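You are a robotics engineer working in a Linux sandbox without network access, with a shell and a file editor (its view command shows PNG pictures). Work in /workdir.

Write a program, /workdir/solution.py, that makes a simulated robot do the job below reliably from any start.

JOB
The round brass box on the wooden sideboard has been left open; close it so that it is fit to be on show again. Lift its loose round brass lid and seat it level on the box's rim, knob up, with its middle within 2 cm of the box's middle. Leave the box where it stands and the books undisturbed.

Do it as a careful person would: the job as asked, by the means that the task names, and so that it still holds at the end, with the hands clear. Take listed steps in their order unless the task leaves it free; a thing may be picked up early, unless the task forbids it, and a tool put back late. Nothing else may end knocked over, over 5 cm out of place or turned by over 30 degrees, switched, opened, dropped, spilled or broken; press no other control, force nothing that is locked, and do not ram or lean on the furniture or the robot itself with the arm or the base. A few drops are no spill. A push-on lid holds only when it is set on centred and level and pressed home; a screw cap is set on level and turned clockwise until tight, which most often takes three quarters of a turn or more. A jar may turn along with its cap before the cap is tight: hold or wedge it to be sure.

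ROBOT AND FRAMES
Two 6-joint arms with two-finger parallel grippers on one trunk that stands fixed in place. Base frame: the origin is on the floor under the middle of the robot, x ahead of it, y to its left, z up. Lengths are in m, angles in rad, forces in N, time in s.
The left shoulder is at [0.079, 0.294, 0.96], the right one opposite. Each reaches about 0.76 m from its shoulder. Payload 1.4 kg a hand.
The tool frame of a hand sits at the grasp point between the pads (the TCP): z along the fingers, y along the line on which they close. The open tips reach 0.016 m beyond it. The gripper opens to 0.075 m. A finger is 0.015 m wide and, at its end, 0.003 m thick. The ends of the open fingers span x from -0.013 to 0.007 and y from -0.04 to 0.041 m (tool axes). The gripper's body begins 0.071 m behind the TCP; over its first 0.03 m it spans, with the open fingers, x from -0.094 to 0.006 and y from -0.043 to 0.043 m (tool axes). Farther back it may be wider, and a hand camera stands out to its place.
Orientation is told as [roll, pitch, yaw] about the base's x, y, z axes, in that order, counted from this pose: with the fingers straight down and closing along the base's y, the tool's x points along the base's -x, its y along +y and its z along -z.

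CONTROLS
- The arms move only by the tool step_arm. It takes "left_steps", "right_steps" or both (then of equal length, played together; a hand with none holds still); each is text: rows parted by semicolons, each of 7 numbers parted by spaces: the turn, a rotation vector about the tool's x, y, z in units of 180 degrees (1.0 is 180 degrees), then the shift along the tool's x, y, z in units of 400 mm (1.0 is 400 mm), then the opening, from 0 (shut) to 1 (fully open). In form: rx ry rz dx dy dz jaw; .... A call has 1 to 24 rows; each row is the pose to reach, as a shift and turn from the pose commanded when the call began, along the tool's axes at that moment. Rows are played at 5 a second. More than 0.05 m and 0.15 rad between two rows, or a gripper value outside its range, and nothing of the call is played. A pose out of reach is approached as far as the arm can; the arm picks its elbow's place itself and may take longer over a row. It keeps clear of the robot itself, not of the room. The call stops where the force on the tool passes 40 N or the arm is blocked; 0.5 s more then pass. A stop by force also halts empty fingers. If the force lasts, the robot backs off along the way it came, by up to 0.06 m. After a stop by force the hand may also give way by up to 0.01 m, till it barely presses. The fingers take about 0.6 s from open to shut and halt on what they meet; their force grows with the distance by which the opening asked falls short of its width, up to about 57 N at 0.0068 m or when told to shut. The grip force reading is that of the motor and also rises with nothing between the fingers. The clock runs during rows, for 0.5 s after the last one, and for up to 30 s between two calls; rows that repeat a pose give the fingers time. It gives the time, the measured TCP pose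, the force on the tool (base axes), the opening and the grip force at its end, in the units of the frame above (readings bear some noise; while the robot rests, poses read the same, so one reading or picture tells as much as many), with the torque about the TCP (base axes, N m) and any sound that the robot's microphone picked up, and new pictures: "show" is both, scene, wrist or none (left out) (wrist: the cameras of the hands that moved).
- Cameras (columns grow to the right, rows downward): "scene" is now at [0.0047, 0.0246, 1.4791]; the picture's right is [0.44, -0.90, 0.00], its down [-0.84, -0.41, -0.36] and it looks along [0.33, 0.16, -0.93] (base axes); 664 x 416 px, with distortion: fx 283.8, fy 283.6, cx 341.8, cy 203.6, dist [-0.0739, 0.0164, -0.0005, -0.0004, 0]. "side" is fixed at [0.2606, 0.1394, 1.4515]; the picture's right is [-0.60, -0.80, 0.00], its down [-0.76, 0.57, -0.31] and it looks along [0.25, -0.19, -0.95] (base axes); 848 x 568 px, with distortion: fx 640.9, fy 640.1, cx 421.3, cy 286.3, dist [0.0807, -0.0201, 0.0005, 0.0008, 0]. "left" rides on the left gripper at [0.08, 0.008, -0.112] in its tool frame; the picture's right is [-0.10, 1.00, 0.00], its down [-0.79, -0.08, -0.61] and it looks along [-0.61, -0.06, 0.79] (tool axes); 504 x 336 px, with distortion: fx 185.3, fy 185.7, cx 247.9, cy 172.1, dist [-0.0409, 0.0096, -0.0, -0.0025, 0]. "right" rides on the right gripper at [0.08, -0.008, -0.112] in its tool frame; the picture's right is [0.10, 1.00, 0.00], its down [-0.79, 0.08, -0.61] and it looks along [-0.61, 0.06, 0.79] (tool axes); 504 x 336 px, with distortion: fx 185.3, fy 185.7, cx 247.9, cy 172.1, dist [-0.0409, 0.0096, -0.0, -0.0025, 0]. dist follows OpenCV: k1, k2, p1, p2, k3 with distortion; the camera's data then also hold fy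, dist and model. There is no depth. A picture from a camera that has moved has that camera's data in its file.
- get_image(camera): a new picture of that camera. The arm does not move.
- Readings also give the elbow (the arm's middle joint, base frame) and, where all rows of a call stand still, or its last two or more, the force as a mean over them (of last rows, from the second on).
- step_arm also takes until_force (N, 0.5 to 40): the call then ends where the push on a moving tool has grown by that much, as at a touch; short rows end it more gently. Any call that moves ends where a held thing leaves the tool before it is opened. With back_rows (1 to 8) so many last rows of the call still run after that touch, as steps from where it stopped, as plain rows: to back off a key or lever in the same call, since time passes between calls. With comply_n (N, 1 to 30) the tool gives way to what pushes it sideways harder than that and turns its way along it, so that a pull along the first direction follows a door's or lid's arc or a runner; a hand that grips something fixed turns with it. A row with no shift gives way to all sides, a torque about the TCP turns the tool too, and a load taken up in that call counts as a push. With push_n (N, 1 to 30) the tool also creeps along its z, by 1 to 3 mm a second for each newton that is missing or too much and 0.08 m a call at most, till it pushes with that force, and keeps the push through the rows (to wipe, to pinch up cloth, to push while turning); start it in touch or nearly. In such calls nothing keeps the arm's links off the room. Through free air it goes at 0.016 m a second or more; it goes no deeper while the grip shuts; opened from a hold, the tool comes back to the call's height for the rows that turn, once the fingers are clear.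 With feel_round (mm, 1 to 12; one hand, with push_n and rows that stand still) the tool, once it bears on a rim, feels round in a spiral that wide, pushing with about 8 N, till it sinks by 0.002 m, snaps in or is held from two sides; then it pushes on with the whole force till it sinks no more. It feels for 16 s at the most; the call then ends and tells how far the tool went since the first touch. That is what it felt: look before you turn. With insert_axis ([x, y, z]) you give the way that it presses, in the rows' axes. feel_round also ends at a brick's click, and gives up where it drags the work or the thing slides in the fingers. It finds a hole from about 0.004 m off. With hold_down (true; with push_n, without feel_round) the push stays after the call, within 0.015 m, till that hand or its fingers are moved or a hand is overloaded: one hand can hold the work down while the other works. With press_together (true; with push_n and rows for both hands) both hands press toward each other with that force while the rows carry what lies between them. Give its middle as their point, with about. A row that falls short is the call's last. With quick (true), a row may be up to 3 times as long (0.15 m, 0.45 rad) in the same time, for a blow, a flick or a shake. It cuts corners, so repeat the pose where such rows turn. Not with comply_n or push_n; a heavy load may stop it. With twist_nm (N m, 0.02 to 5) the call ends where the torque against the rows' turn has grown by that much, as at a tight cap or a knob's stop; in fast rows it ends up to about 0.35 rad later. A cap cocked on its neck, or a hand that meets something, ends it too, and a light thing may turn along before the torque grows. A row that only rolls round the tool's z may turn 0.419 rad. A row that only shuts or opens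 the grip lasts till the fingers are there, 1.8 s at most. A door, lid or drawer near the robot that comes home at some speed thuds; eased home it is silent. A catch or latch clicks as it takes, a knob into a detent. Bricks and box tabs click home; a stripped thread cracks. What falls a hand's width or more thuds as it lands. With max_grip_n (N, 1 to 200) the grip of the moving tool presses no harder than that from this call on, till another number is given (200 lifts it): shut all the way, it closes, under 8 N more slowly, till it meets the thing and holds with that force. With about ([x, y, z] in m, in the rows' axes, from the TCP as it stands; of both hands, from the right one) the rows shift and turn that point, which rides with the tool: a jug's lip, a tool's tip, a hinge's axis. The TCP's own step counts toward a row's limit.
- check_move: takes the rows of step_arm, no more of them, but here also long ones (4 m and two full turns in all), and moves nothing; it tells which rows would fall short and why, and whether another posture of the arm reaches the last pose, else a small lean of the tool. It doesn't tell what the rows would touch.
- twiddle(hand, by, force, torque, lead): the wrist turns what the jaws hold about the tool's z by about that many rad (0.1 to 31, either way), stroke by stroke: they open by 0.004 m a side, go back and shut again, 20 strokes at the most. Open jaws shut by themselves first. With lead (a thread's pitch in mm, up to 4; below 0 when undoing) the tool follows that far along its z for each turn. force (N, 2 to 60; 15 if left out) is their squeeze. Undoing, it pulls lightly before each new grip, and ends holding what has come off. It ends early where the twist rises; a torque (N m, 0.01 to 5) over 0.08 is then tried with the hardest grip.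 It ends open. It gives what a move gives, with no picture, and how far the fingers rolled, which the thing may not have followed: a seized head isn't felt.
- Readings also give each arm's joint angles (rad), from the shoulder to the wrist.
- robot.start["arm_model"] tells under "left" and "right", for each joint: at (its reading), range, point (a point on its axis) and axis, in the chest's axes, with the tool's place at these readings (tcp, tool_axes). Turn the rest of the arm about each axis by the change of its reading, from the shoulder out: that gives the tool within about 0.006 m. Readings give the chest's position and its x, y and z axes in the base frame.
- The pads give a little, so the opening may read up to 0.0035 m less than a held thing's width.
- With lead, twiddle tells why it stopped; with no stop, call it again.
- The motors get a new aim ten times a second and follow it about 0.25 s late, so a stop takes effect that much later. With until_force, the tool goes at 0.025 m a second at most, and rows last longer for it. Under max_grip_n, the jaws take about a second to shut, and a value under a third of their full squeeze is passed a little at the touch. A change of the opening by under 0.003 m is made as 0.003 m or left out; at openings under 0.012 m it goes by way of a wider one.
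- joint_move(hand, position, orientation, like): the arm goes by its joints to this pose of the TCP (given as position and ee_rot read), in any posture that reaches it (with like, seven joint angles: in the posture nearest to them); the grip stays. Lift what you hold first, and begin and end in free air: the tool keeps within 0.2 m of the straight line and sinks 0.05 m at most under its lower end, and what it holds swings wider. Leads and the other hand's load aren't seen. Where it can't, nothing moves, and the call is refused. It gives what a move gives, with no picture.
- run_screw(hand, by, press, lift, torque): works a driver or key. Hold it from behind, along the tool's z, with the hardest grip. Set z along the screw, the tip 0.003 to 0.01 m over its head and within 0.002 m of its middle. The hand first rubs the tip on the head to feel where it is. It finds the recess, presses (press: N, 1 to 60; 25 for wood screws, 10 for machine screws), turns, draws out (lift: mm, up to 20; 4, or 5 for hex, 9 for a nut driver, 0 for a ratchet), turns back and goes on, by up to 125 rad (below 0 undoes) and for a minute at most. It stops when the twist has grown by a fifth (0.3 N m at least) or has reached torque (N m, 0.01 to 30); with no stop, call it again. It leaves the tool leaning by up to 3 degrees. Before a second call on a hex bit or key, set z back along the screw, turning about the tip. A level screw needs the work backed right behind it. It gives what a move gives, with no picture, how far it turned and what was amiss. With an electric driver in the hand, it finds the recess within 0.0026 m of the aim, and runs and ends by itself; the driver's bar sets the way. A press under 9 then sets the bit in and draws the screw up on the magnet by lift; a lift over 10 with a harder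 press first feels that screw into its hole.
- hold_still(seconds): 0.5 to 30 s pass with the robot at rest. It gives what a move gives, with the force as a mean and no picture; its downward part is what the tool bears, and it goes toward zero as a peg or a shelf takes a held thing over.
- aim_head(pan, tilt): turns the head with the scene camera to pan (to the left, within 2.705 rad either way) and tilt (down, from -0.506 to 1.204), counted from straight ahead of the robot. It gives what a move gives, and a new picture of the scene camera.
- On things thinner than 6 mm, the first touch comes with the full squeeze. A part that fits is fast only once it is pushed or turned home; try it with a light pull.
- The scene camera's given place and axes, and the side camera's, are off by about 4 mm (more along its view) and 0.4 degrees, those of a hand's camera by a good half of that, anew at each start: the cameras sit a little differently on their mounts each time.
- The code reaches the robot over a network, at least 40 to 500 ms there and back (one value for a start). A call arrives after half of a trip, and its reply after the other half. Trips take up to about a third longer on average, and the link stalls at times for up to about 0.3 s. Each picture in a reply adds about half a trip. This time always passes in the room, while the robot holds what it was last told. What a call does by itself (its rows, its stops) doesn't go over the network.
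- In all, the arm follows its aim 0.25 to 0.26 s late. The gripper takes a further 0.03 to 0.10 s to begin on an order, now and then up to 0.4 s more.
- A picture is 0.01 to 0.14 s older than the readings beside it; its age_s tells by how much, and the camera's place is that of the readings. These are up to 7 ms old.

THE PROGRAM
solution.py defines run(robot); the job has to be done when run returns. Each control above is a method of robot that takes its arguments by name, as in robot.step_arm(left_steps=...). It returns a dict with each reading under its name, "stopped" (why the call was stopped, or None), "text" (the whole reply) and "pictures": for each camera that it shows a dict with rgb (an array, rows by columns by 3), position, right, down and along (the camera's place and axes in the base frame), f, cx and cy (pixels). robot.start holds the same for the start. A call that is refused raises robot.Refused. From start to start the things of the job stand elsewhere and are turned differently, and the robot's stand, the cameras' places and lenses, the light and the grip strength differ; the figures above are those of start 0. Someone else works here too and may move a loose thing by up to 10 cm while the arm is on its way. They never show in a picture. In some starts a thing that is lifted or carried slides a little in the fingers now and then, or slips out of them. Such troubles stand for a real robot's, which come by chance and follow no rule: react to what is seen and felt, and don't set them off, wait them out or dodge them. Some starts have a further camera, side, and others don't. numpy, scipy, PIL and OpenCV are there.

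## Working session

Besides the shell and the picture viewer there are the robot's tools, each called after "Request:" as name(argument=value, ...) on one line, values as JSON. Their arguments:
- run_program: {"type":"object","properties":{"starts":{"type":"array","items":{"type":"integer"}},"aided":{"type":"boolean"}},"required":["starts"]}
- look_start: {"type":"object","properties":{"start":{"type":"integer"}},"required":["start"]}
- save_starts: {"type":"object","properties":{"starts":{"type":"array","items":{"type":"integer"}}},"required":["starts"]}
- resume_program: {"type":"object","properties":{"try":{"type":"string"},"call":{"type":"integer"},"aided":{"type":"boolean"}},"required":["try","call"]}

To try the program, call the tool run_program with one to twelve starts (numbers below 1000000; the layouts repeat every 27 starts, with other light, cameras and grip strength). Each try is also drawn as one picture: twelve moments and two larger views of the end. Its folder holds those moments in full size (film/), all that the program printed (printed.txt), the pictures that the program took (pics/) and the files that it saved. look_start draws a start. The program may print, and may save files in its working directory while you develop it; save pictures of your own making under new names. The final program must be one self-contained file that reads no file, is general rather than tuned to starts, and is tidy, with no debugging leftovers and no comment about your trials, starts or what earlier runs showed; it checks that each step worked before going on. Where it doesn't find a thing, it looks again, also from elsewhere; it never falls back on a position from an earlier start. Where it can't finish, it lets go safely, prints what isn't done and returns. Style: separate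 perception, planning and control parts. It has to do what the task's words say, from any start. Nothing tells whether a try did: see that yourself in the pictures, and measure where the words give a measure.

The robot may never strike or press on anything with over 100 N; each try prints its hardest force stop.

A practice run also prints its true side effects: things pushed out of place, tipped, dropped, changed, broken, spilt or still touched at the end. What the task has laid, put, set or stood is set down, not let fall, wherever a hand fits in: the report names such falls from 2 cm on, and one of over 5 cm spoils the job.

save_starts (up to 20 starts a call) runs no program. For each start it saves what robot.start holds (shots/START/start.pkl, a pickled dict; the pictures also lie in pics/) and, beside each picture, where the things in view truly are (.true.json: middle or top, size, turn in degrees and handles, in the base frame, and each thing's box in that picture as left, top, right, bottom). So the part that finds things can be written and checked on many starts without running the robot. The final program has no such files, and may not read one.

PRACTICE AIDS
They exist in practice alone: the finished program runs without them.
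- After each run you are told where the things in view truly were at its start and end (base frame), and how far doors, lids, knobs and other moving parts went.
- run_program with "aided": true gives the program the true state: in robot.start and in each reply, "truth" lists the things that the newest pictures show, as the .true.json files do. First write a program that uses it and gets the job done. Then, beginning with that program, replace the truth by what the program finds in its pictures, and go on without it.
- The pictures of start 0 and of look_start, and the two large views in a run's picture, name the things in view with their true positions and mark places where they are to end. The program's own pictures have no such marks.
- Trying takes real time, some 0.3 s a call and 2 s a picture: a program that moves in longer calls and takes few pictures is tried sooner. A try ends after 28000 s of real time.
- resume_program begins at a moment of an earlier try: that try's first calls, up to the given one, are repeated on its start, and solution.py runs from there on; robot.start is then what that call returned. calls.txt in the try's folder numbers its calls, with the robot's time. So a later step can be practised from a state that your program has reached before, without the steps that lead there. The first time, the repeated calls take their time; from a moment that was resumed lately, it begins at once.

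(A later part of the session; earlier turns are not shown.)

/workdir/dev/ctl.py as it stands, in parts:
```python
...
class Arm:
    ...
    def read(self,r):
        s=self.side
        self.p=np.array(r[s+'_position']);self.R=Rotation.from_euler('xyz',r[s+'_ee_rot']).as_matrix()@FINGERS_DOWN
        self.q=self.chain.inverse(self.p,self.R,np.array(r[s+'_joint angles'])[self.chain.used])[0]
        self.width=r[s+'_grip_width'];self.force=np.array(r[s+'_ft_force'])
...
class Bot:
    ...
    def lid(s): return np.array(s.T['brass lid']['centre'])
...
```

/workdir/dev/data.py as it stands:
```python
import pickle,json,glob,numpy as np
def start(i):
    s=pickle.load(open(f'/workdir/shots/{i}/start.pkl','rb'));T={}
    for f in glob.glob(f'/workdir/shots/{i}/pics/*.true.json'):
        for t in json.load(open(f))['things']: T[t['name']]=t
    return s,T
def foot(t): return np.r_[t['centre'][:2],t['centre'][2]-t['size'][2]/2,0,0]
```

View /workdir/m.png

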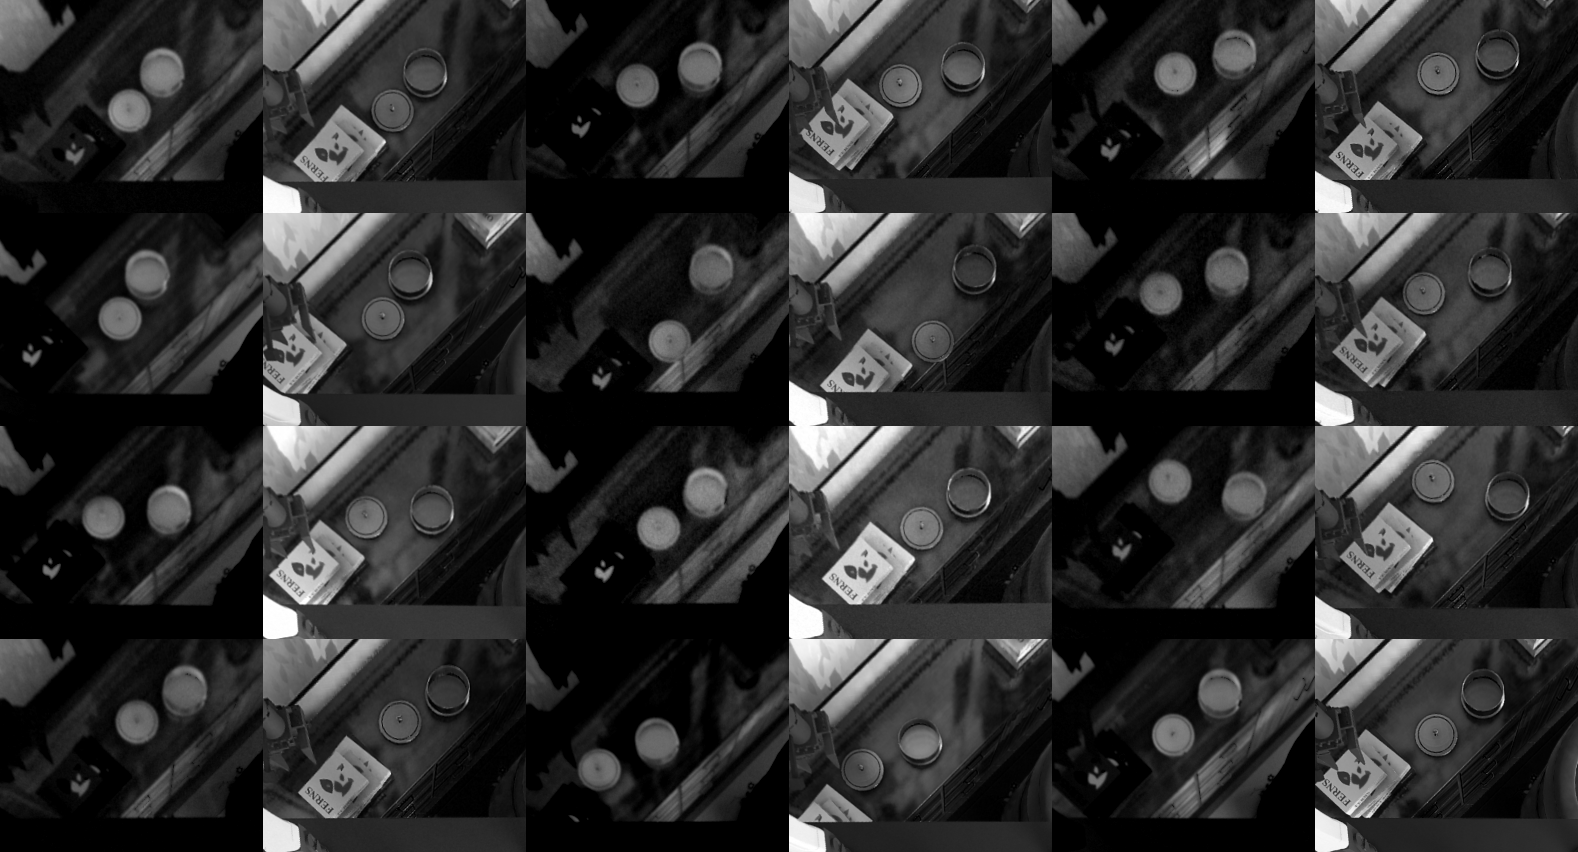

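```bash
cd /workdir && cat > dev/p_head.py <<'E'
"""Closes the round brass box on the sideboard with its loose lid.

The head camera finds the lid, the box and the books. A hand takes the lid by its knob,
leaning outward as far as the reach calls for, and centres it over the box with its own
camera. Where no single hand reaches both, the lid is first set down between the two arms.
"""
from dataclasses import dataclass, replace

import cv2
import numpy as np
from scipy.spatial.transform import Rotation

# ----------------------------------------------------------------------------- geometry

UP = np.array([0.0, 0.0, 1.0])
FINGERS_DOWN = np.diag([-1.0, 1.0, -1.0])


def unit(vectors):
    return vectors / np.linalg.norm(vectors, axis=-1, keepdims=True)


def turn(rotation_vector):
    return cv2.Rodrigues(np.asarray(rotation_vector, float))[0]


def turn_of(matrix):
    return Rotation.from_matrix(matrix).as_rotvec()


def turn_between(one, other):
    """The smallest rotation vector that takes one direction to the other."""
    cross = np.cross(one, other)
    return cross * np.arctan2(np.linalg.norm(cross), one @ other) / max(np.linalg.norm(cross), 1e-9)


def axis_of(pose):
    """A round thing's pose is [x, y, z of the middle of its foot, slope of its axis along x, along y]."""
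    return unit(np.array([pose[3], pose[4], 1.0]))


def pose_of(foot, axis=UP):
    return np.r_[foot, axis[:2] / axis[2]]


def along_axis(pose, height):
    return pose[:3] + height * axis_of(pose)


def depth_inside(outline, point):
    """How far a point lies inside a flat outline; negative outside."""
    return cv2.pointPolygonTest(outline, (float(point[0]), float(point[1])), True)


def hull(points):
    return cv2.convexHull(np.asarray(points, np.float32)).reshape(-1, 2)


E
cat > dev/p_vis.py <<'E'
# ----------------------------------------------------------------------------- perception

@dataclass(frozen=True)
class Circle:
    radius: float
    height: float
    look: str        # going outward, the brightness "falls" or "rises", or there is a "dark" line
    weight: float = 1.0


@dataclass(frozen=True)
class Shape:
    circles: tuple
    solids: tuple    # (radius, bottom, top) of cylinders that hide what is behind them
    middle: float    # height at which the thing looks most like a flat disc


TABLE_HEIGHT = 0.56
BOOKS_HEIGHT = 0.11
DISC_RADIUS = 0.085
PLUG_DEPTH = 0.005
KNOB_HEIGHT = 0.0333
KNOB_WIDTH = 0.020
RIM_HEIGHT = 0.045
BEAD_WIDTH = 0.0028
LID = Shape((Circle(0.0700, 0.0140, "dark"), Circle(0.0824, 0.0100, "falls", 0.5)),
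            ((0.072, 0.0, 0.005), (0.0824, 0.005, 0.0100), (0.069, 0.0100, 0.0138)), 0.012)
BOX = Shape((Circle(0.0800, RIM_HEIGHT, "falls"), Circle(0.0760, RIM_HEIGHT, "rises"),
             Circle(0.0860, 0.0110, "falls"), Circle(0.0800, 0.0120, "rises")),
            ((0.0795, 0.0, RIM_HEIGHT),), 0.025)


class View:
    """A picture with the camera that took it."""

    def __init__(self, picture):
        self.origin = np.array(picture["position"], float)
        u, _, vt = np.linalg.svd(np.array([picture["right"], picture["down"], picture["along"]]))
        self.axes = u @ vt
        self.focal = np.array([picture["f"], picture.get("fy", picture["f"])])
        self.centre = np.array([picture["cx"], picture["cy"]])
        self.dist = np.array(picture.get("dist", np.zeros(5)), float)
        self.rgb = np.asarray(picture["rgb"], np.float32)
        self.grey = cv2.GaussianBlur(self.rgb[..., :2].mean(axis=2), (0, 0), 0.6)
        self.size = np.array(self.grey.shape[::-1])

    def project(self, points):
        local = (points - self.origin) @ self.axes.T
        depth = np.maximum(local[..., 2], 1e-3)
        x, y = np.clip(local[..., 0] / depth, -3, 3), np.clip(local[..., 1] / depth, -3, 3)
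        k1, k2, p1, p2, k3 = self.dist
        r2 = np.minimum(x * x + y * y, 3.5)
        gain = 1 + r2 * (k1 + r2 * (k2 + r2 * k3))
        return np.stack([x * gain + 2 * p1 * x * y + p2 * (r2 + 2 * x * x),
                         y * gain + p1 * (r2 + 2 * y * y) + 2 * p2 * x * y], -1) * self.focal + self.centre

    def inside(self, pixels, margin=0.0):
        return np.all((pixels >= margin) & (pixels <= self.size - 1 - margin), axis=-1)

    @staticmethod
    def sample(image, pixels):
        pixels = pixels.astype(np.float32)
        return cv2.remap(image, pixels[..., 0], pixels[..., 1], cv2.INTER_LINEAR, borderMode=cv2.BORDER_REPLICATE)


def on_circle(pose, radius, height, angles):
    axis = axis_of(pose)
    first = unit(np.array([axis[2], 0.0, -axis[0]]))
    second = np.cross(axis, first)
    return (pose[:3] + np.multiply.outer(height, axis) + (radius * np.cos(angles))[..., None] * first
            + (radius * np.sin(angles))[..., None] * second)


def hidden(view, points, shape, pose, margin=-0.0003):
    """Which points the shape hides from the camera."""
    axis = axis_of(pose)
    start, ray = points - pose[:3], view.origin - points
    height, climb = start @ axis, ray @ axis
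    flat_start, flat_ray = start - np.outer(height, axis), ray - np.outer(climb, axis)
    climb = np.where(np.abs(climb) < 1e-6, 1e-6, climb)
    nearest = -np.sum(flat_start * flat_ray, 1) / np.maximum(np.sum(flat_ray ** 2, 1), 1e-9)
    result = np.zeros(len(points), bool)
    for radius, bottom, top in shape.solids:
        ends = np.sort([(bottom - margin - height) / climb, (top + margin - height) / climb], axis=0)
        enter, leave = np.maximum(ends[0], 0), np.minimum(ends[1], 1)
        closest = flat_start + flat_ray * np.clip(nearest, enter, leave)[:, None]
        result |= (enter < leave) & (np.linalg.norm(closest, axis=1) < radius + margin)
    return result


def find_edges(view, shape, pose, reach, cover=None, count=96):
    angles = (np.arange(count) + 0.5) * 2 * np.pi / count
    found = []
    for index, circle in enumerate(shape.circles):
        points = on_circle(pose, circle.radius, circle.height, angles)
        pixels = view.project(points)
        tangent = view.project(on_circle(pose, circle.radius, circle.height, angles + 0.01)) - pixels
        outward = view.project(on_circle(pose, circle.radius + 0.001, circle.height, angles)) - pixels
        normal = unit(tangent[:, ::-1] * [1, -1] + 1e-9)
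        normal *= np.where(np.sum(normal * outward, 1) < 0, -1, 1)[:, None]
        seen = view.inside(pixels, 4) & ~hidden(view, points, shape, pose)
        if cover is not None:
            seen &= ~hidden(view, points, *cover, margin=0.0006)
        if not seen.any():
            continue
        pixels, normal, points = pixels[seen], normal[seen], points[seen]
        steps = np.arange(-reach, reach + 0.25, 0.5)
        def grey(offset):
            return view.sample(view.grey, pixels[:, None] + normal[:, None] * (steps + offset)[..., None])
        if circle.look == "dark":
            width = BEAD_WIDTH * view.focal[0] / ((points - view.origin) @ view.axes[2])[:, None]
            core = (grey(-width / 3) + grey(0) + grey(width / 3)) / 3
            flanks = np.array([grey(-width / 2 - 1.2), grey(width / 2 + 1.2)])
            response = flanks.mean(axis=0) - core
            contrast = (flanks.min(axis=0) - core) / (core + 30)
        else:
            inner, outer = grey(-0.8), grey(0.8)
            response = inner - outer if circle.look == "falls" else outer - inner
            contrast = response / (np.minimum(inner, outer) + 30)
        peaks = (response[:, 1:-1] >= response[:, :-2]) & (response[:, 1:-1] > response[:, 2:]) & (contrast[:, 1:-1] > 0.05)
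        merit = np.where(peaks, response[:, 1:-1] * np.exp(-0.5 * (steps[1:-1] / reach) ** 2), 0)
        best = merit.argmax(axis=1) + 1
        rows = np.arange(len(best))
        before, at, after = (response[rows, best + k] for k in (-1, 0, 1))
        shift = steps[best] + 0.25 * (after - before) / np.maximum(2 * at - before - after, 1e-6)
        hit = merit.max(axis=1) > 0
        weight = np.where(hit, circle.weight * np.clip(contrast[rows, best] / 0.25, 0, 1), 0)
        found.append(np.column_stack([np.full(len(best), index), angles[seen], normal, pixels + normal * np.where(hit, shift, 0)[:, None], weight]))
    return np.vstack(found) if found else np.zeros((0, 7))

def misses(view, shape, pose, edges):
    index = edges[:, 0].astype(int)
    radius = np.array([c.radius for c in shape.circles])[index]
    height = np.array([c.height for c in shape.circles])[index]
    return np.sum((view.project(on_circle(pose, radius, height, edges[:, 1])) - edges[:, 4:6]) * edges[:, 2:4], 1)

def fit(view, shape, pose, spread, cover=None, reaches=(8, 5, 3, 2), prior=None):
    prior = pose.copy() if prior is None else prior
    stiffness = np.diag(1 / np.asarray(spread, float) ** 2)
    for reach in reaches:
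        edges = find_edges(view, shape, pose, reach, cover)
        if len(edges) < 12: return pose,0,None,edges
        for scale in (reach / 2, reach / 3, reach / 4, reach / 4):
            miss = misses(view, shape, pose, edges)
            slope = np.column_stack([(misses(view, shape, pose + d, edges) - miss) / 1e-5 for d in np.eye(5) * 1e-5])
            weight = edges[:, 6] / (1 + (miss / scale) ** 2) ** 2 / 1.0 ** 2
            information = slope.T @ (slope * weight[:, None]) + stiffness
            pose = pose - np.linalg.solve(information, slope.T @ (weight * miss) + stiffness @ (pose - prior))
    good = (np.abs(misses(view, shape, pose, edges)) < 0.9) & (edges[:, 6] > 0)
    return pose, good.mean(), np.sqrt(np.diag(np.linalg.inv(information))), edges


CELL = 0.004


def from_above(view, height):
    """The picture laid out on a level plane in front of the robot: places and their colours."""
    x, y = np.meshgrid(np.arange(0.12, 1.0, CELL), np.arange(-0.6, 0.7, CELL), indexing="ij")
    places = np.stack([x, y, np.full_like(x, height)], -1)
    pixels = view.project(places)
    return places, view.sample(view.rgb, pixels) * view.inside(pixels)[..., None]


def ring_mean(image, inner, outer):
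    steps = np.arange(-round(outer / CELL), round(outer / CELL) + 1) * CELL
    radius = np.hypot(*np.meshgrid(steps, steps))
    kernel = ((radius >= inner) & (radius <= outer)).astype(np.float32)
    return cv2.filter2D(image, -1, kernel / kernel.sum())


def brass_discs(view, height, count=4):
    """Middles of the patches that look most like a brass disc of the right size, best first."""
    places, colours = from_above(view, height)
    yellow = np.clip(colours[..., :2].min(axis=2) - colours[..., 2], 0, None).astype(np.float32)
    score = ring_mean(yellow, 0.0, DISC_RADIUS - 0.005) - ring_mean(yellow, DISC_RADIUS + 0.005, DISC_RADIUS + 0.03)
    peaks = (score == cv2.dilate(score, np.ones((15, 15)))) & (score > 0.4 * score.max())
    return places[peaks][np.argsort(-score[peaks])[:count]]


def find_books(view, near):
    """Outline of the pale stack of books nearest to a place, or None."""
    places, colours = from_above(view, TABLE_HEIGHT + BOOKS_HEIGHT / 2)
    brightness, blue = colours.max(axis=2), colours[..., 2]
    around = np.linalg.norm(places[..., :2] - near[:2], axis=2) < 0.3
    pale = (blue > 0.8 * brightness) & (blue > 1.7 * np.median(blue[around]))
    return pale,places,colours
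E
cat > dev/t_scene.py <<'E'
import sys,pickle;sys.path.insert(0,'dev')
exec(open('dev/p_head.py').read()+open('dev/p_vis.py').read())
from data import *
np.set_printoptions(linewidth=200,suppress=True,precision=2)
ims=[]
for s in (3,5,6,8,13,14,17,18,19,23,24,25):
    r=pickle.load(open(f'runs/010_start{s}/survey.pkl','rb'));T={t['name']:t for t in r['truth']}
    v=View(r['pictures']['scene'])
    print('start',s)
    for c in brass_discs(v,0.58):
        out=[]
        for sh,name in ((LID,'brass lid'),(BOX,'round brass box')):
            d=c-v.origin;c2=v.origin+d*(0.56+sh.middle-v.origin[2])/d[2]
            p,sup,sd,E=fit(v,sh,np.r_[c2[:2],0.56,0,0],[.02,.02,.005,.02,.02],reaches=(3,2,2))
            w=E[:,6]*(np.abs(misses(v,sh,p,E))<0.6)
            out.append('%s sup %.2f %s err %s'%(name[-3:],sup,np.array([w[E[:,0]==k].mean() for k in range(len(sh.circles))]),((p[:3]-foot(T[name])[:3])*1e3).round()))
        print('  ',c[:2],*out)
    pale,places,col=find_books(v,T['brass lid']['centre'])
    im=col.astype(np.uint8)[:,:,::-1].copy();im[pale]=im[pale]//2+np.array([0,0,127],np.uint8)
    im=cv2.resize(im,None,fx=1.5,fy=1.5)
    for n in ('Stone book','Quiet Rooms book','Ferns book'):
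        t=T[n];pts=cv2.boxPoints((t['centre'][:2],t['size'][:2],t['yaw']))
        cv2.polylines(im,[(((pts-[0.12,-0.6])/CELL*1.5)[:,::-1]).round().astype(np.int32)],True,(0,255,0))
    ims.append(im[::-1,::-1])
cv2.imwrite('m.png',np.vstack([np.hstack(ims[i:i+4]) for i in range(0,12,4)]))
E
python dev/t_scene.py
```

```text
start 3
   [0.49 0.14] lid sup 0.97 [0.63 0.46] err [-2.  2.  1.] box sup 0.39 [1.   0.   0.09 0.04] err [-158.  126.    1.]
   [0.66 0.  ] lid sup 0.49 [0.04 0.37] err [ 161. -126.    3.] box sup 0.67 [0.85 0.1  0.97 0.28] err [-2.  2.  4.]
   [0.73 0.6 ] lid sup 0.08 [0.   0.06] err [237. 466.   0.] box sup 0.10 [0.11 0.   0.16 0.08] err [ 85. 596.   1.]
   [0.3  0.08] lid sup 0.12 [0.01 0.07] err [-199.  -54.    1.] box sup 0.11 [0.1  0.01 0.06 0.01] err [-346.   73.   -0.]
start 5
   [0.59 0.2 ] lid sup 0.99 [0.92 0.48] err [9. 8. 4.] box sup 0.41 [0.57 0.27 0.09 0.22] err [-65. 249.  -4.]
   [ 0.68 -0.04] lid sup 0.45 [0.01 0.34] err [  98. -240.    4.] box sup 0.72 [0.87 0.16 0.98 0.72] err [12.  8.  5.]
start 6
   [0.64 0.16] lid sup 1.00 [0.87 0.48] err [ 2.  1. -1.] box sup 0.41 [0.71 0.09 0.07 0.19] err [-78. 231.  -6.]
   [ 0.73 -0.08] lid sup 0.47 [0.   0.43] err [  91. -234.    3.] box sup 0.71 [0.89 0.13 1.   0.61] err [3. 2. 2.]
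   [0.81 0.58] lid sup 0.13 [0.  0.1] err [169. 430.   0.] box sup 0.10 [0.02 0.08 0.13 0.  ] err [100. 661.   0.]
   [0.31 0.08] lid sup 0.14 [0.03 0.04] err [-339.  -77.    0.] box sup 0.18 [0.09 0.04 0.03 0.09] err [-399.  158.    1.]
start 8
   [0.52 0.17] lid sup 0.99 [0.7  0.43] err [ 0. -5.  2.] box sup 0.38 [0.79 0.   0.14 0.06] err [-175.   98.   -0.]
   [0.7  0.06] lid sup 0.40 [0.01 0.32] err [ 188. -109.    3.] box sup 0.65 [0.8  0.15 0.98 0.07] err [-0. -6.  6.]
start 13
   [0.43 0.08] lid sup 0.96 [0.83 0.44] err [ 5. -2. -0.] box sup 0.25 [0.14 0.09 0.39 0.13] err [-267.  164.    0.]
   [ 0.72 -0.09] lid sup 0.44 [0.  0.4] err [ 302. -168.    3.] box sup 0.69 [0.85 0.09 1.   0.16] err [ 4. -2.  3.]
   [0.92 0.7 ] lid sup 0.04 [0.01 0.01] err [489. 627.   0.] box sup 0.11 [0.01 0.05 0.   0.09] err [213. 784.   0.]
   [0.75 0.58] lid sup 0.16 [0.   0.12] err [321. 498.  -0.] box sup 0.15 [0.13 0.02 0.24 0.07] err [ 47. 665.   0.]
start 14
   [0.61 0.21] lid sup 0.92 [0.59 0.49] err [8. 0. 2.] box sup 0.42 [0.95 0.   0.09 0.08] err [-84. 254.  -1.]
   [ 0.71 -0.05] lid sup 0.48 [0.02 0.39] err [ 107. -262.    3.] box sup 0.69 [0.83 0.07 1.   0.31] err [9. 1. 3.]
start 17
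   [0.57 0.23] lid sup 0.83 [0.44 0.46] err [4. 1. 2.] box sup 0.38 [0.96 0.   0.09 0.08] err [-37. 253.  -0.]
   [ 0.61 -0.02] lid sup 0.44 [0.01 0.38] err [  46. -259.    3.] box sup 0.62 [0.78 0.09 1.   0.19] err [1. 1. 4.]
   [0.91 0.7 ] lid sup 0.02 [0.   0.01] err [350. 465.   1.] box sup 0.11 [0.04 0.01 0.07 0.08] err [300. 721.   0.]
   [0.75 0.58] lid sup 0.15 [0.   0.12] err [179. 343.  -0.] box sup 0.12 [0.11 0.   0.19 0.02] err [155. 603.   1.]
start 18
   [0.53 0.12] lid sup 0.97 [0.57 0.49] err [10.  8.  4.] box sup 0.39 [0.77 0.   0.11 0.11] err [-133.  189.    0.]
   [ 0.68 -0.06] lid sup 0.31 [0.01 0.26] err [ 167. -176.    2.] box sup 0.65 [0.76 0.14 0.7  0.35] err [13.  9.  4.]
   [0.9 0.7] lid sup 0.06 [0.04 0.01] err [379. 580.   0.] box sup 0.13 [0.05 0.06 0.   0.05] err [238. 769.   1.]
   [0.76 0.6 ] lid sup 0.13 [0.  0.1] err [235. 482.   0.] box sup 0.13 [0.14 0.01 0.24 0.1 ] err [108. 665.   1.]
start 19
   [0.72 0.18] lid sup 0.95 [0.59 0.47] err [-6.  2.  2.] box sup 0.46 [0.66 0.22 0.07 0.18] err [ 44. 289.  -3.]
   [ 0.66 -0.11] lid sup 0.42 [0.01 0.32] err [ -51. -293.    2.] box sup 0.71 [0.8  0.18 0.97 0.35] err [-6.  1.  3.]
   [0.74 0.56] lid sup 0.16 [0.  0.1] err [ 15. 394.   0.] box sup 0.13 [0.12 0.   0.05 0.3 ] err [ 73. 677.   0.]
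   [0.29 0.06] lid sup 0.09 [0.01 0.03] err [-440. -116.    1.] box sup 0.15 [0.16 0.01 0.09 0.05] err [-367.  177.    1.]
start 23
   [0.6 0.1] lid sup 0.97 [0.79 0.46] err [ 9. -2.  5.] box sup 0.45 [0.58 0.26 0.11 0.22] err [-112.  180.   -3.]
   [ 0.74 -0.09] lid sup 0.36 [0.04 0.22] err [ 149. -188.    2.] box sup 0.72 [0.78 0.22 0.95 0.71] err [12. -3.  6.]
   [0.3  0.07] lid sup 0.09 [0.01 0.04] err [-297.  -28.    1.] box sup 0.14 [0.16 0.01 0.04 0.  ] err [-406.  155.   -0.]
   [0.76 0.58] lid sup 0.16 [0.   0.11] err [155. 482.   0.] box sup 0.13 [0.14 0.   0.24 0.05] err [ 46. 668.   1.]
start 24
   [0.53 0.12] lid sup 0.23 [0.17 0.08] err [ 101. -225.    1.] box sup 0.65 [0.78 0.04 0.9  0.7 ] err [-9.  6.  2.]
   [0.42 0.35] lid sup 1.00 [0.86 0.48] err [-9.  6.  1.] box sup 0.26 [0.21 0.21 0.05 0.09] err [-124.  227.   -2.]
   [0.89 0.7 ] lid sup 0.07 [0.   0.04] err [461. 347.  -0.] box sup 0.10 [0.   0.08 0.   0.06] err [339. 570.  -0.]
start 25
   [0.56 0.16] lid sup 0.97 [0.97 0.46] err [ 5. 11.  1.] box sup 0.25 [0.15 0.24 0.07 0.15] err [-161.  192.   -1.]
   [ 0.73 -0.02] lid sup 0.44 [0.   0.41] err [ 182. -174.    3.] box sup 0.77 [0.87 0.31 1.   0.23] err [ 4. 10.  0.]
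   [0.87 0.7 ] lid sup 0.01 [0. 0.] err [320. 550.   0.] box sup 0.08 [0.06 0.02 0.01 0.04] err [162. 725.   1.]
   [0.78 0.61] lid sup 0.06 [0.   0.03] err [226. 460.   0.] box sup 0.10 [0.12 0.   0.13 0.06] err [ 61. 635.   1.]
```

View /workdir/m.png

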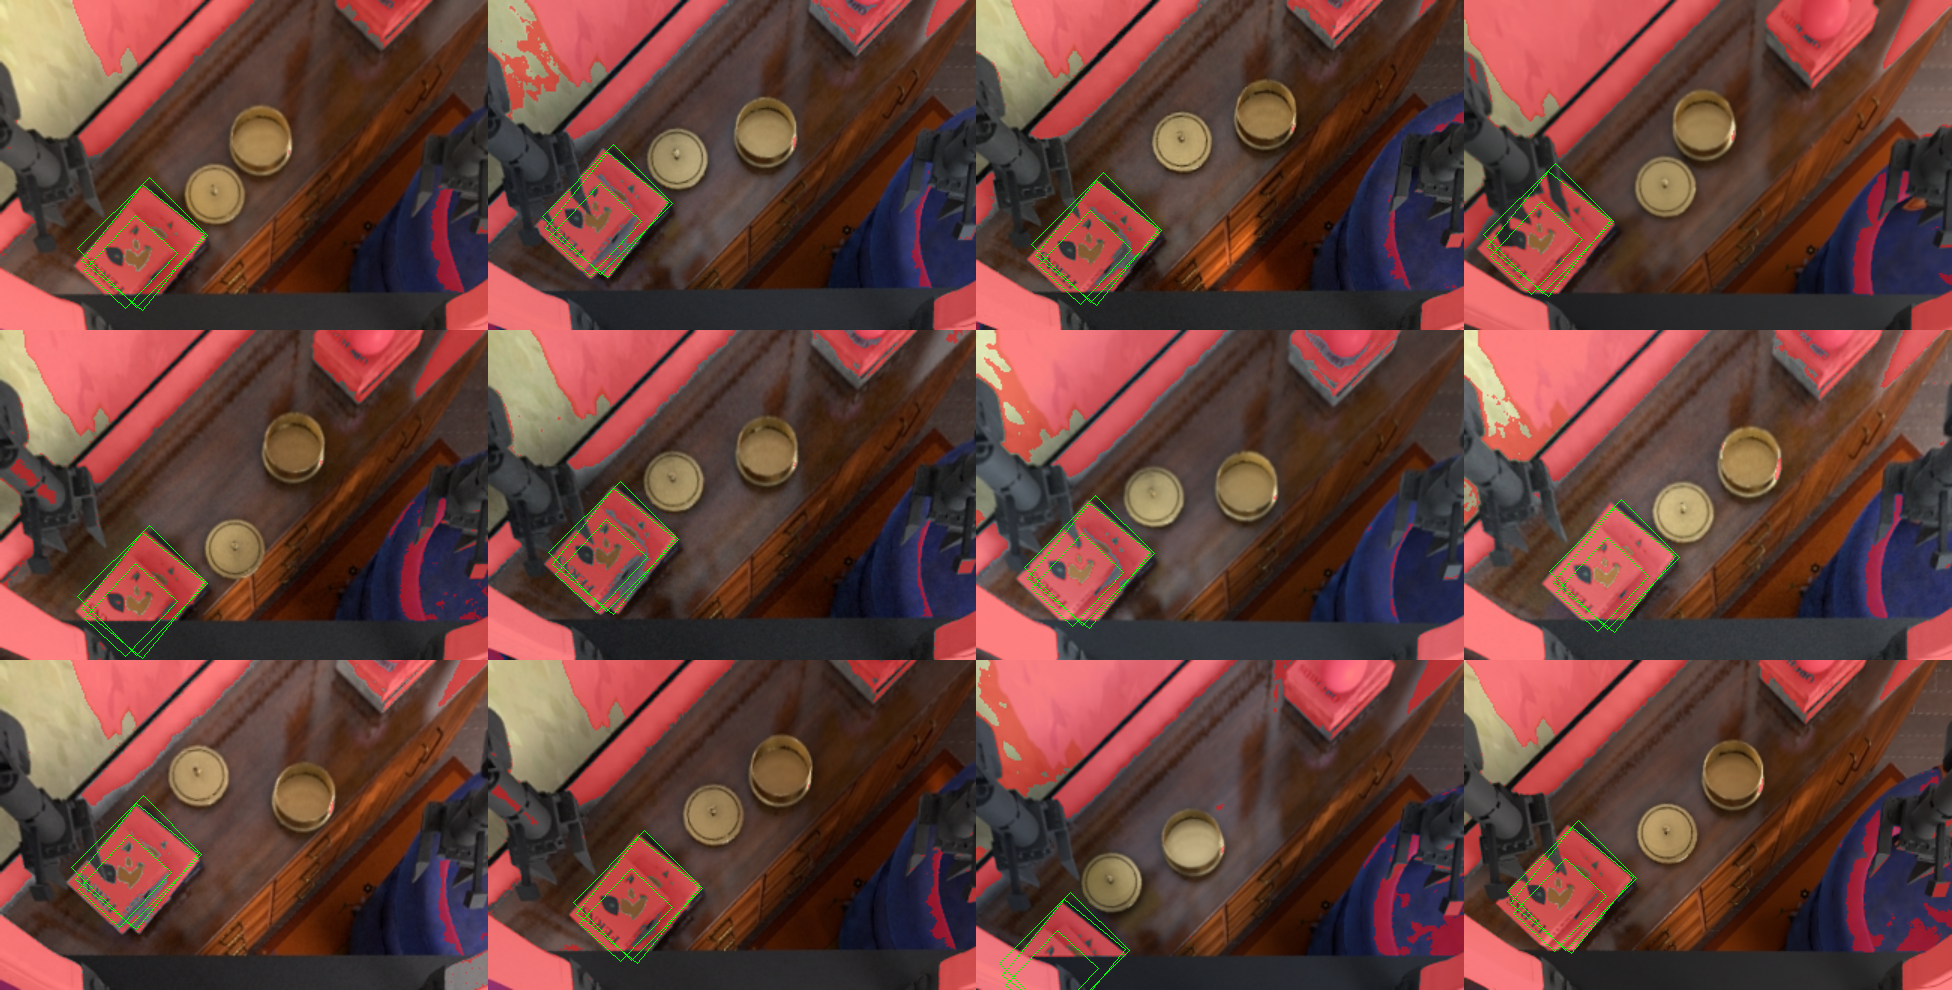

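```bash
cd /workdir && python - <<'E'
s=open('dev/p_vis.py').read()
i=s.index('def find_books')
s=s[:i]+'''def find_books(view, near):
    """Flat places around a point that are taken by pale things: the books, and the wall behind."""
    places, colours = from_above(view, TABLE_HEIGHT + BOOKS_HEIGHT / 2)
    around = np.linalg.norm(places[..., :2] - near[:2], axis=2) < 0.45
    darkest = colours.min(axis=2)
    wood, paper = np.percentile(darkest[around], [50, 97])
    pale = around & (darkest > 0.6 * wood + 0.4 * paper) & (darkest > 0.6 * colours.max(axis=2))
    pale = cv2.morphologyEx(pale.astype(np.uint8), cv2.MORPH_OPEN, np.ones((4, 4)))
    pale = cv2.morphologyEx(pale, cv2.MORPH_CLOSE, cv2.getStructuringElement(cv2.MORPH_ELLIPSE, (15, 15)))
    _, labels, stats, _ = cv2.connectedComponentsWithStats(pale)
    large = (pale > 0) & (stats[labels, cv2.CC_STAT_AREA] * CELL ** 2 > 0.004)
    return places[::2, ::2, :2][large[::2, ::2]]


'''
open('dev/p_vis.py','w').write(s)
E
cat > dev/t_books.py <<'E'
import sys,pickle;sys.path.insert(0,'dev')
exec(open('dev/p_head.py').read()+open('dev/p_vis.py').read())
from data import *
ims=[]
items=[]
for s in (3,5,6,8,13,14,17,18,19,23,24,25):
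    r=pickle.load(open(f'runs/010_start{s}/survey.pkl','rb'));items.append((r,{t['name']:t for t in r['truth']}))
items+=[start(i) for i in range(4,40)]
for r,T in items:
    v=View(r['pictures']['scene'])
    pts=find_books(v,np.array(T['brass lid']['centre']))
    places,col=from_above(v,0.615)
    im=col.astype(np.uint8)[:,:,::-1].copy()
    ij=((pts-[0.12,-0.6])/CELL).round().astype(int);im[ij[:,0],ij[:,1]]=(0,0,255)
    t=T['Stone book'];q=cv2.boxPoints((t['centre'][:2],t['size'][:2],t['yaw']))
    cv2.polylines(im,[(((q-[0.12,-0.6])/CELL)[:,::-1]).round().astype(np.int32)],True,(0,255,0))
    ims.append(im[::-1,::-1][:,:260])
cv2.imwrite('m.png',np.vstack([np.hstack(ims[i:i+8]) for i in range(0,48,8)]))
E
python dev/t_books.py
```

```text
(no output)
```

View /workdir/m.png

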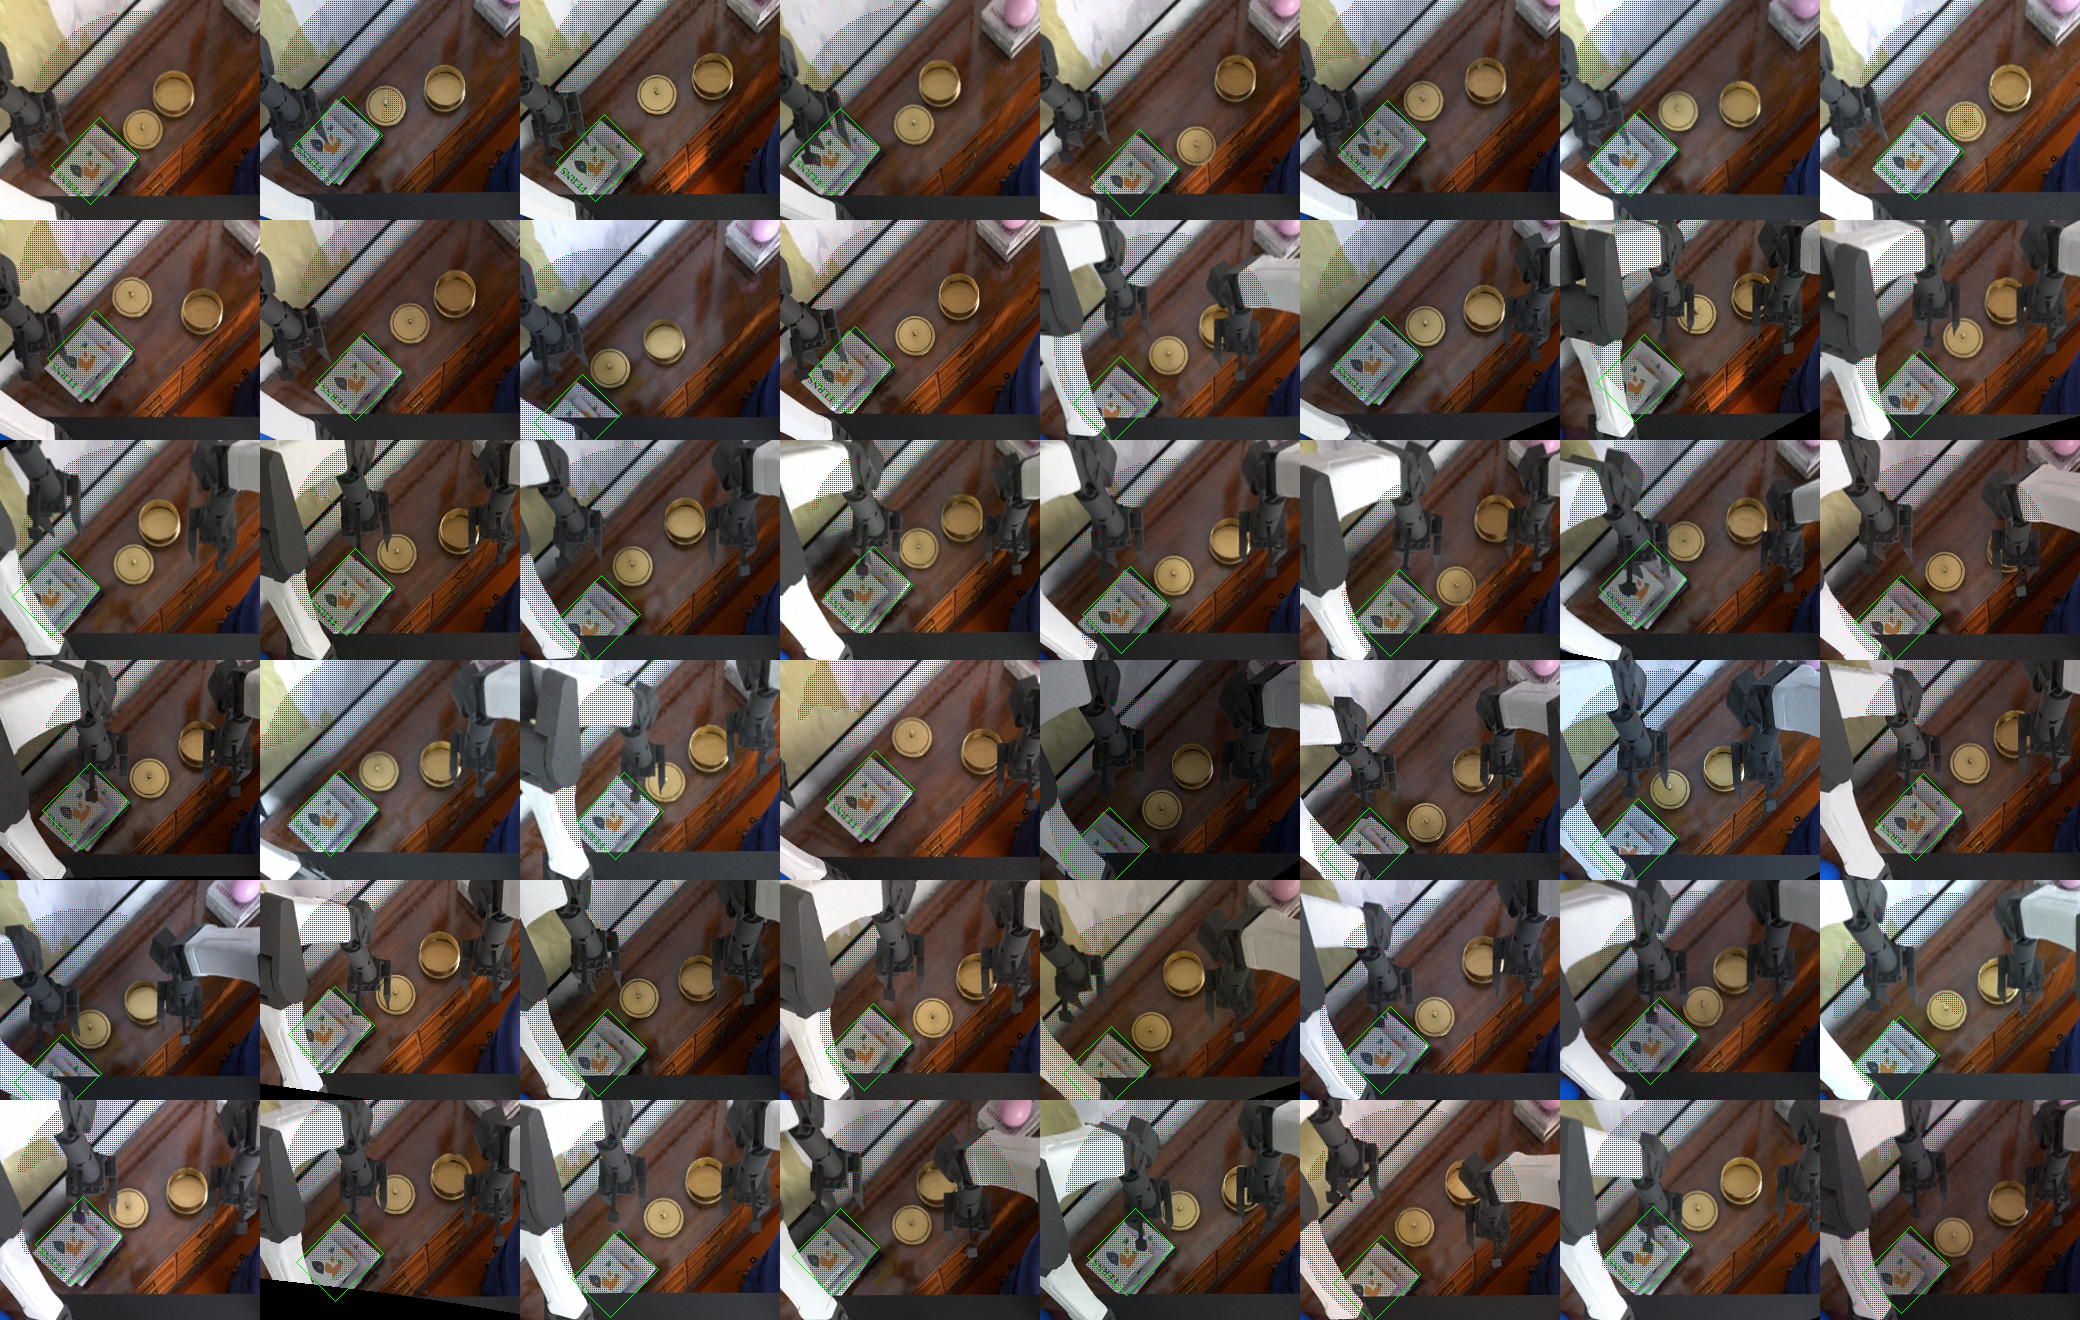

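```bash
cd /workdir && cat > dev/t_books2.py <<'E'
import sys,pickle;sys.path.insert(0,'dev')
exec(open('dev/p_head.py').read()+open('dev/p_vis.py').read())
from data import *
np.set_printoptions(linewidth=200,suppress=True,precision=2)
items=[]
for s in (3,5,6,8,13,14,17,18,19,23,24,25):
    r=pickle.load(open(f'runs/010_start{s}/survey.pkl','rb'));items.append((r,{t['name']:t for t in r['truth']}))
items+=[start(i) for i in range(0,40)]
out=[]
for r,T in items:
    v=View(r['pictures']['scene'])
    places,col=from_above(v,0.615);col=cv2.GaussianBlur(col,(0,0),1)
    P=places[...,:2];L=np.array(T['brass lid']['centre'][:2]);B=np.array(T['round brass box']['centre'][:2]);S=np.array(T['Quiet Rooms book']['centre'][:2])
    u=(P[...,0]-P[...,1])/2**.5;vv=(P[...,0]+P[...,1])/2**.5;su=(S[0]-S[1])/2**.5;sv=(S[0]+S[1])/2**.5
    dl=np.linalg.norm(P-L*.96,axis=2);db=np.linalg.norm(P-B*.97,axis=2)
    book=(u>su+0.07)&(u<su+0.11)&(abs(vv-sv)<0.07)
    wood=(u>su+0.17)&(u<0.45)&(vv>0.33)&(vv<0.55)&(dl>0.1)&(db>0.11)
    ref=((dl<0.2)|(db<0.2))&(dl>0.1)&(db>0.11)
    d=col.min(2);s=d/col.max(2).clip(1);m=np.median(d[ref]);brass=np.median(col[dl<0.06],axis=0)
    out.append(np.r_[m,np.percentile(d[book],30)/m,np.percentile(d[wood],97)/m,np.percentile(d[book],30)/brass[1],np.percentile(d[wood],97)/brass[1],np.percentile(s[book],20),np.percentile(s[wood&(d>np.percentile(d[wood],90))],50),np.percentile(s[dl<0.06],80)])
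out=np.array(out);print(out[:12]);print(np.percentile(out,[0,5,25,50,75,95,100],axis=0))
E
python dev/t_books2.py
```

```text
[[50.9   2.44  1.3   0.87  0.46  0.92  0.71  0.52]
 [53.86  2.24  1.6   0.82  0.59  0.9   0.83  0.67]
 [51.21  2.13  1.51  0.7   0.49  0.95  0.75  0.6 ]
 [49.98  1.57  1.27  0.55  0.45  0.95  0.66  0.58]
 [44.63  2.44  1.63  0.82  0.55  0.94  0.74  0.56]
 [55.89  1.94  1.32  0.8   0.55  0.93  0.8   0.61]
 [55.82  2.2   1.51  0.79  0.54  0.88  0.82  0.66]
 [68.73  2.47  1.24  0.97  0.49  0.91  0.82  0.63]
 [60.18  2.36  1.2   0.94  0.48  0.94  0.71  0.58]
 [44.35  2.47  1.45  0.86  0.51  0.92  0.7   0.56]
 [60.74  1.84  1.36  0.94  0.7   0.86  0.86  0.62]
 [51.64  2.3   1.31  0.84  0.48  0.93  0.76  0.56]]
[[21.53  1.36  1.2   0.49  0.44  0.77  0.57  0.47]
 [39.73  1.62  1.24  0.6   0.45  0.86  0.65  0.51]
 [46.61  2.11  1.3   0.79  0.48  0.9   0.73  0.56]
 [51.06  2.27  1.38  0.84  0.51  0.92  0.78  0.59]
 [56.01  2.45  1.51  0.91  0.55  0.94  0.82  0.63]
 [66.94  2.88  1.66  0.97  0.6   0.95  0.86  0.72]
 [73.27  3.    1.7   1.    0.7   0.96  0.88  0.76]]
```

```bash
cd /workdir && python - <<'E'
s=open('dev/p_vis.py').read()
i=s.index('def find_books')
s=s[:i]+'''def find_books(view, lid, box):
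    """Flat places near the lid that are taken by pale things: the books, and the wall behind."""
    places, colours = from_above(view, TABLE_HEIGHT + BOOKS_HEIGHT / 2)
    colours = cv2.GaussianBlur(colours, (0, 0), 1)
    from_lid, from_box = (np.linalg.norm(places[..., :2] - pose[:2], axis=2) for pose in (lid, box))
    darkest = colours.min(axis=2)
    white = np.median(colours[darkest > np.percentile(darkest, 88)], axis=0)
    colours = colours * white.min() / white
    wood = np.median(darkest[np.abs(np.minimum(from_lid, from_box) - 0.15) < 0.04])
    pale = (colours.min(axis=2) - 2 * np.ptp(colours, axis=2) > 1.1 * wood) & (from_lid < 0.45)
    pale = cv2.morphologyEx(pale.astype(np.uint8), cv2.MORPH_OPEN, np.ones((3, 3)))
    pale = cv2.morphologyEx(pale, cv2.MORPH_CLOSE, cv2.getStructuringElement(cv2.MORPH_ELLIPSE, (15, 15)))
    _, labels, stats, _ = cv2.connectedComponentsWithStats(pale)
    large = (pale > 0) & (stats[labels, cv2.CC_STAT_AREA] * CELL ** 2 > 0.004)
    return places[::2, ::2, :2][large[::2, ::2]]


'''
open('dev/p_vis.py','w').write(s)
E
sed -i "s/pts=find_books(v,np.array(T\['brass lid'\]\['centre'\]))/pts=find_books(v,foot(T['brass lid']),foot(T['round brass box']))/" dev/t_books.py; python dev/t_books.py
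```

```text
(no output)
```

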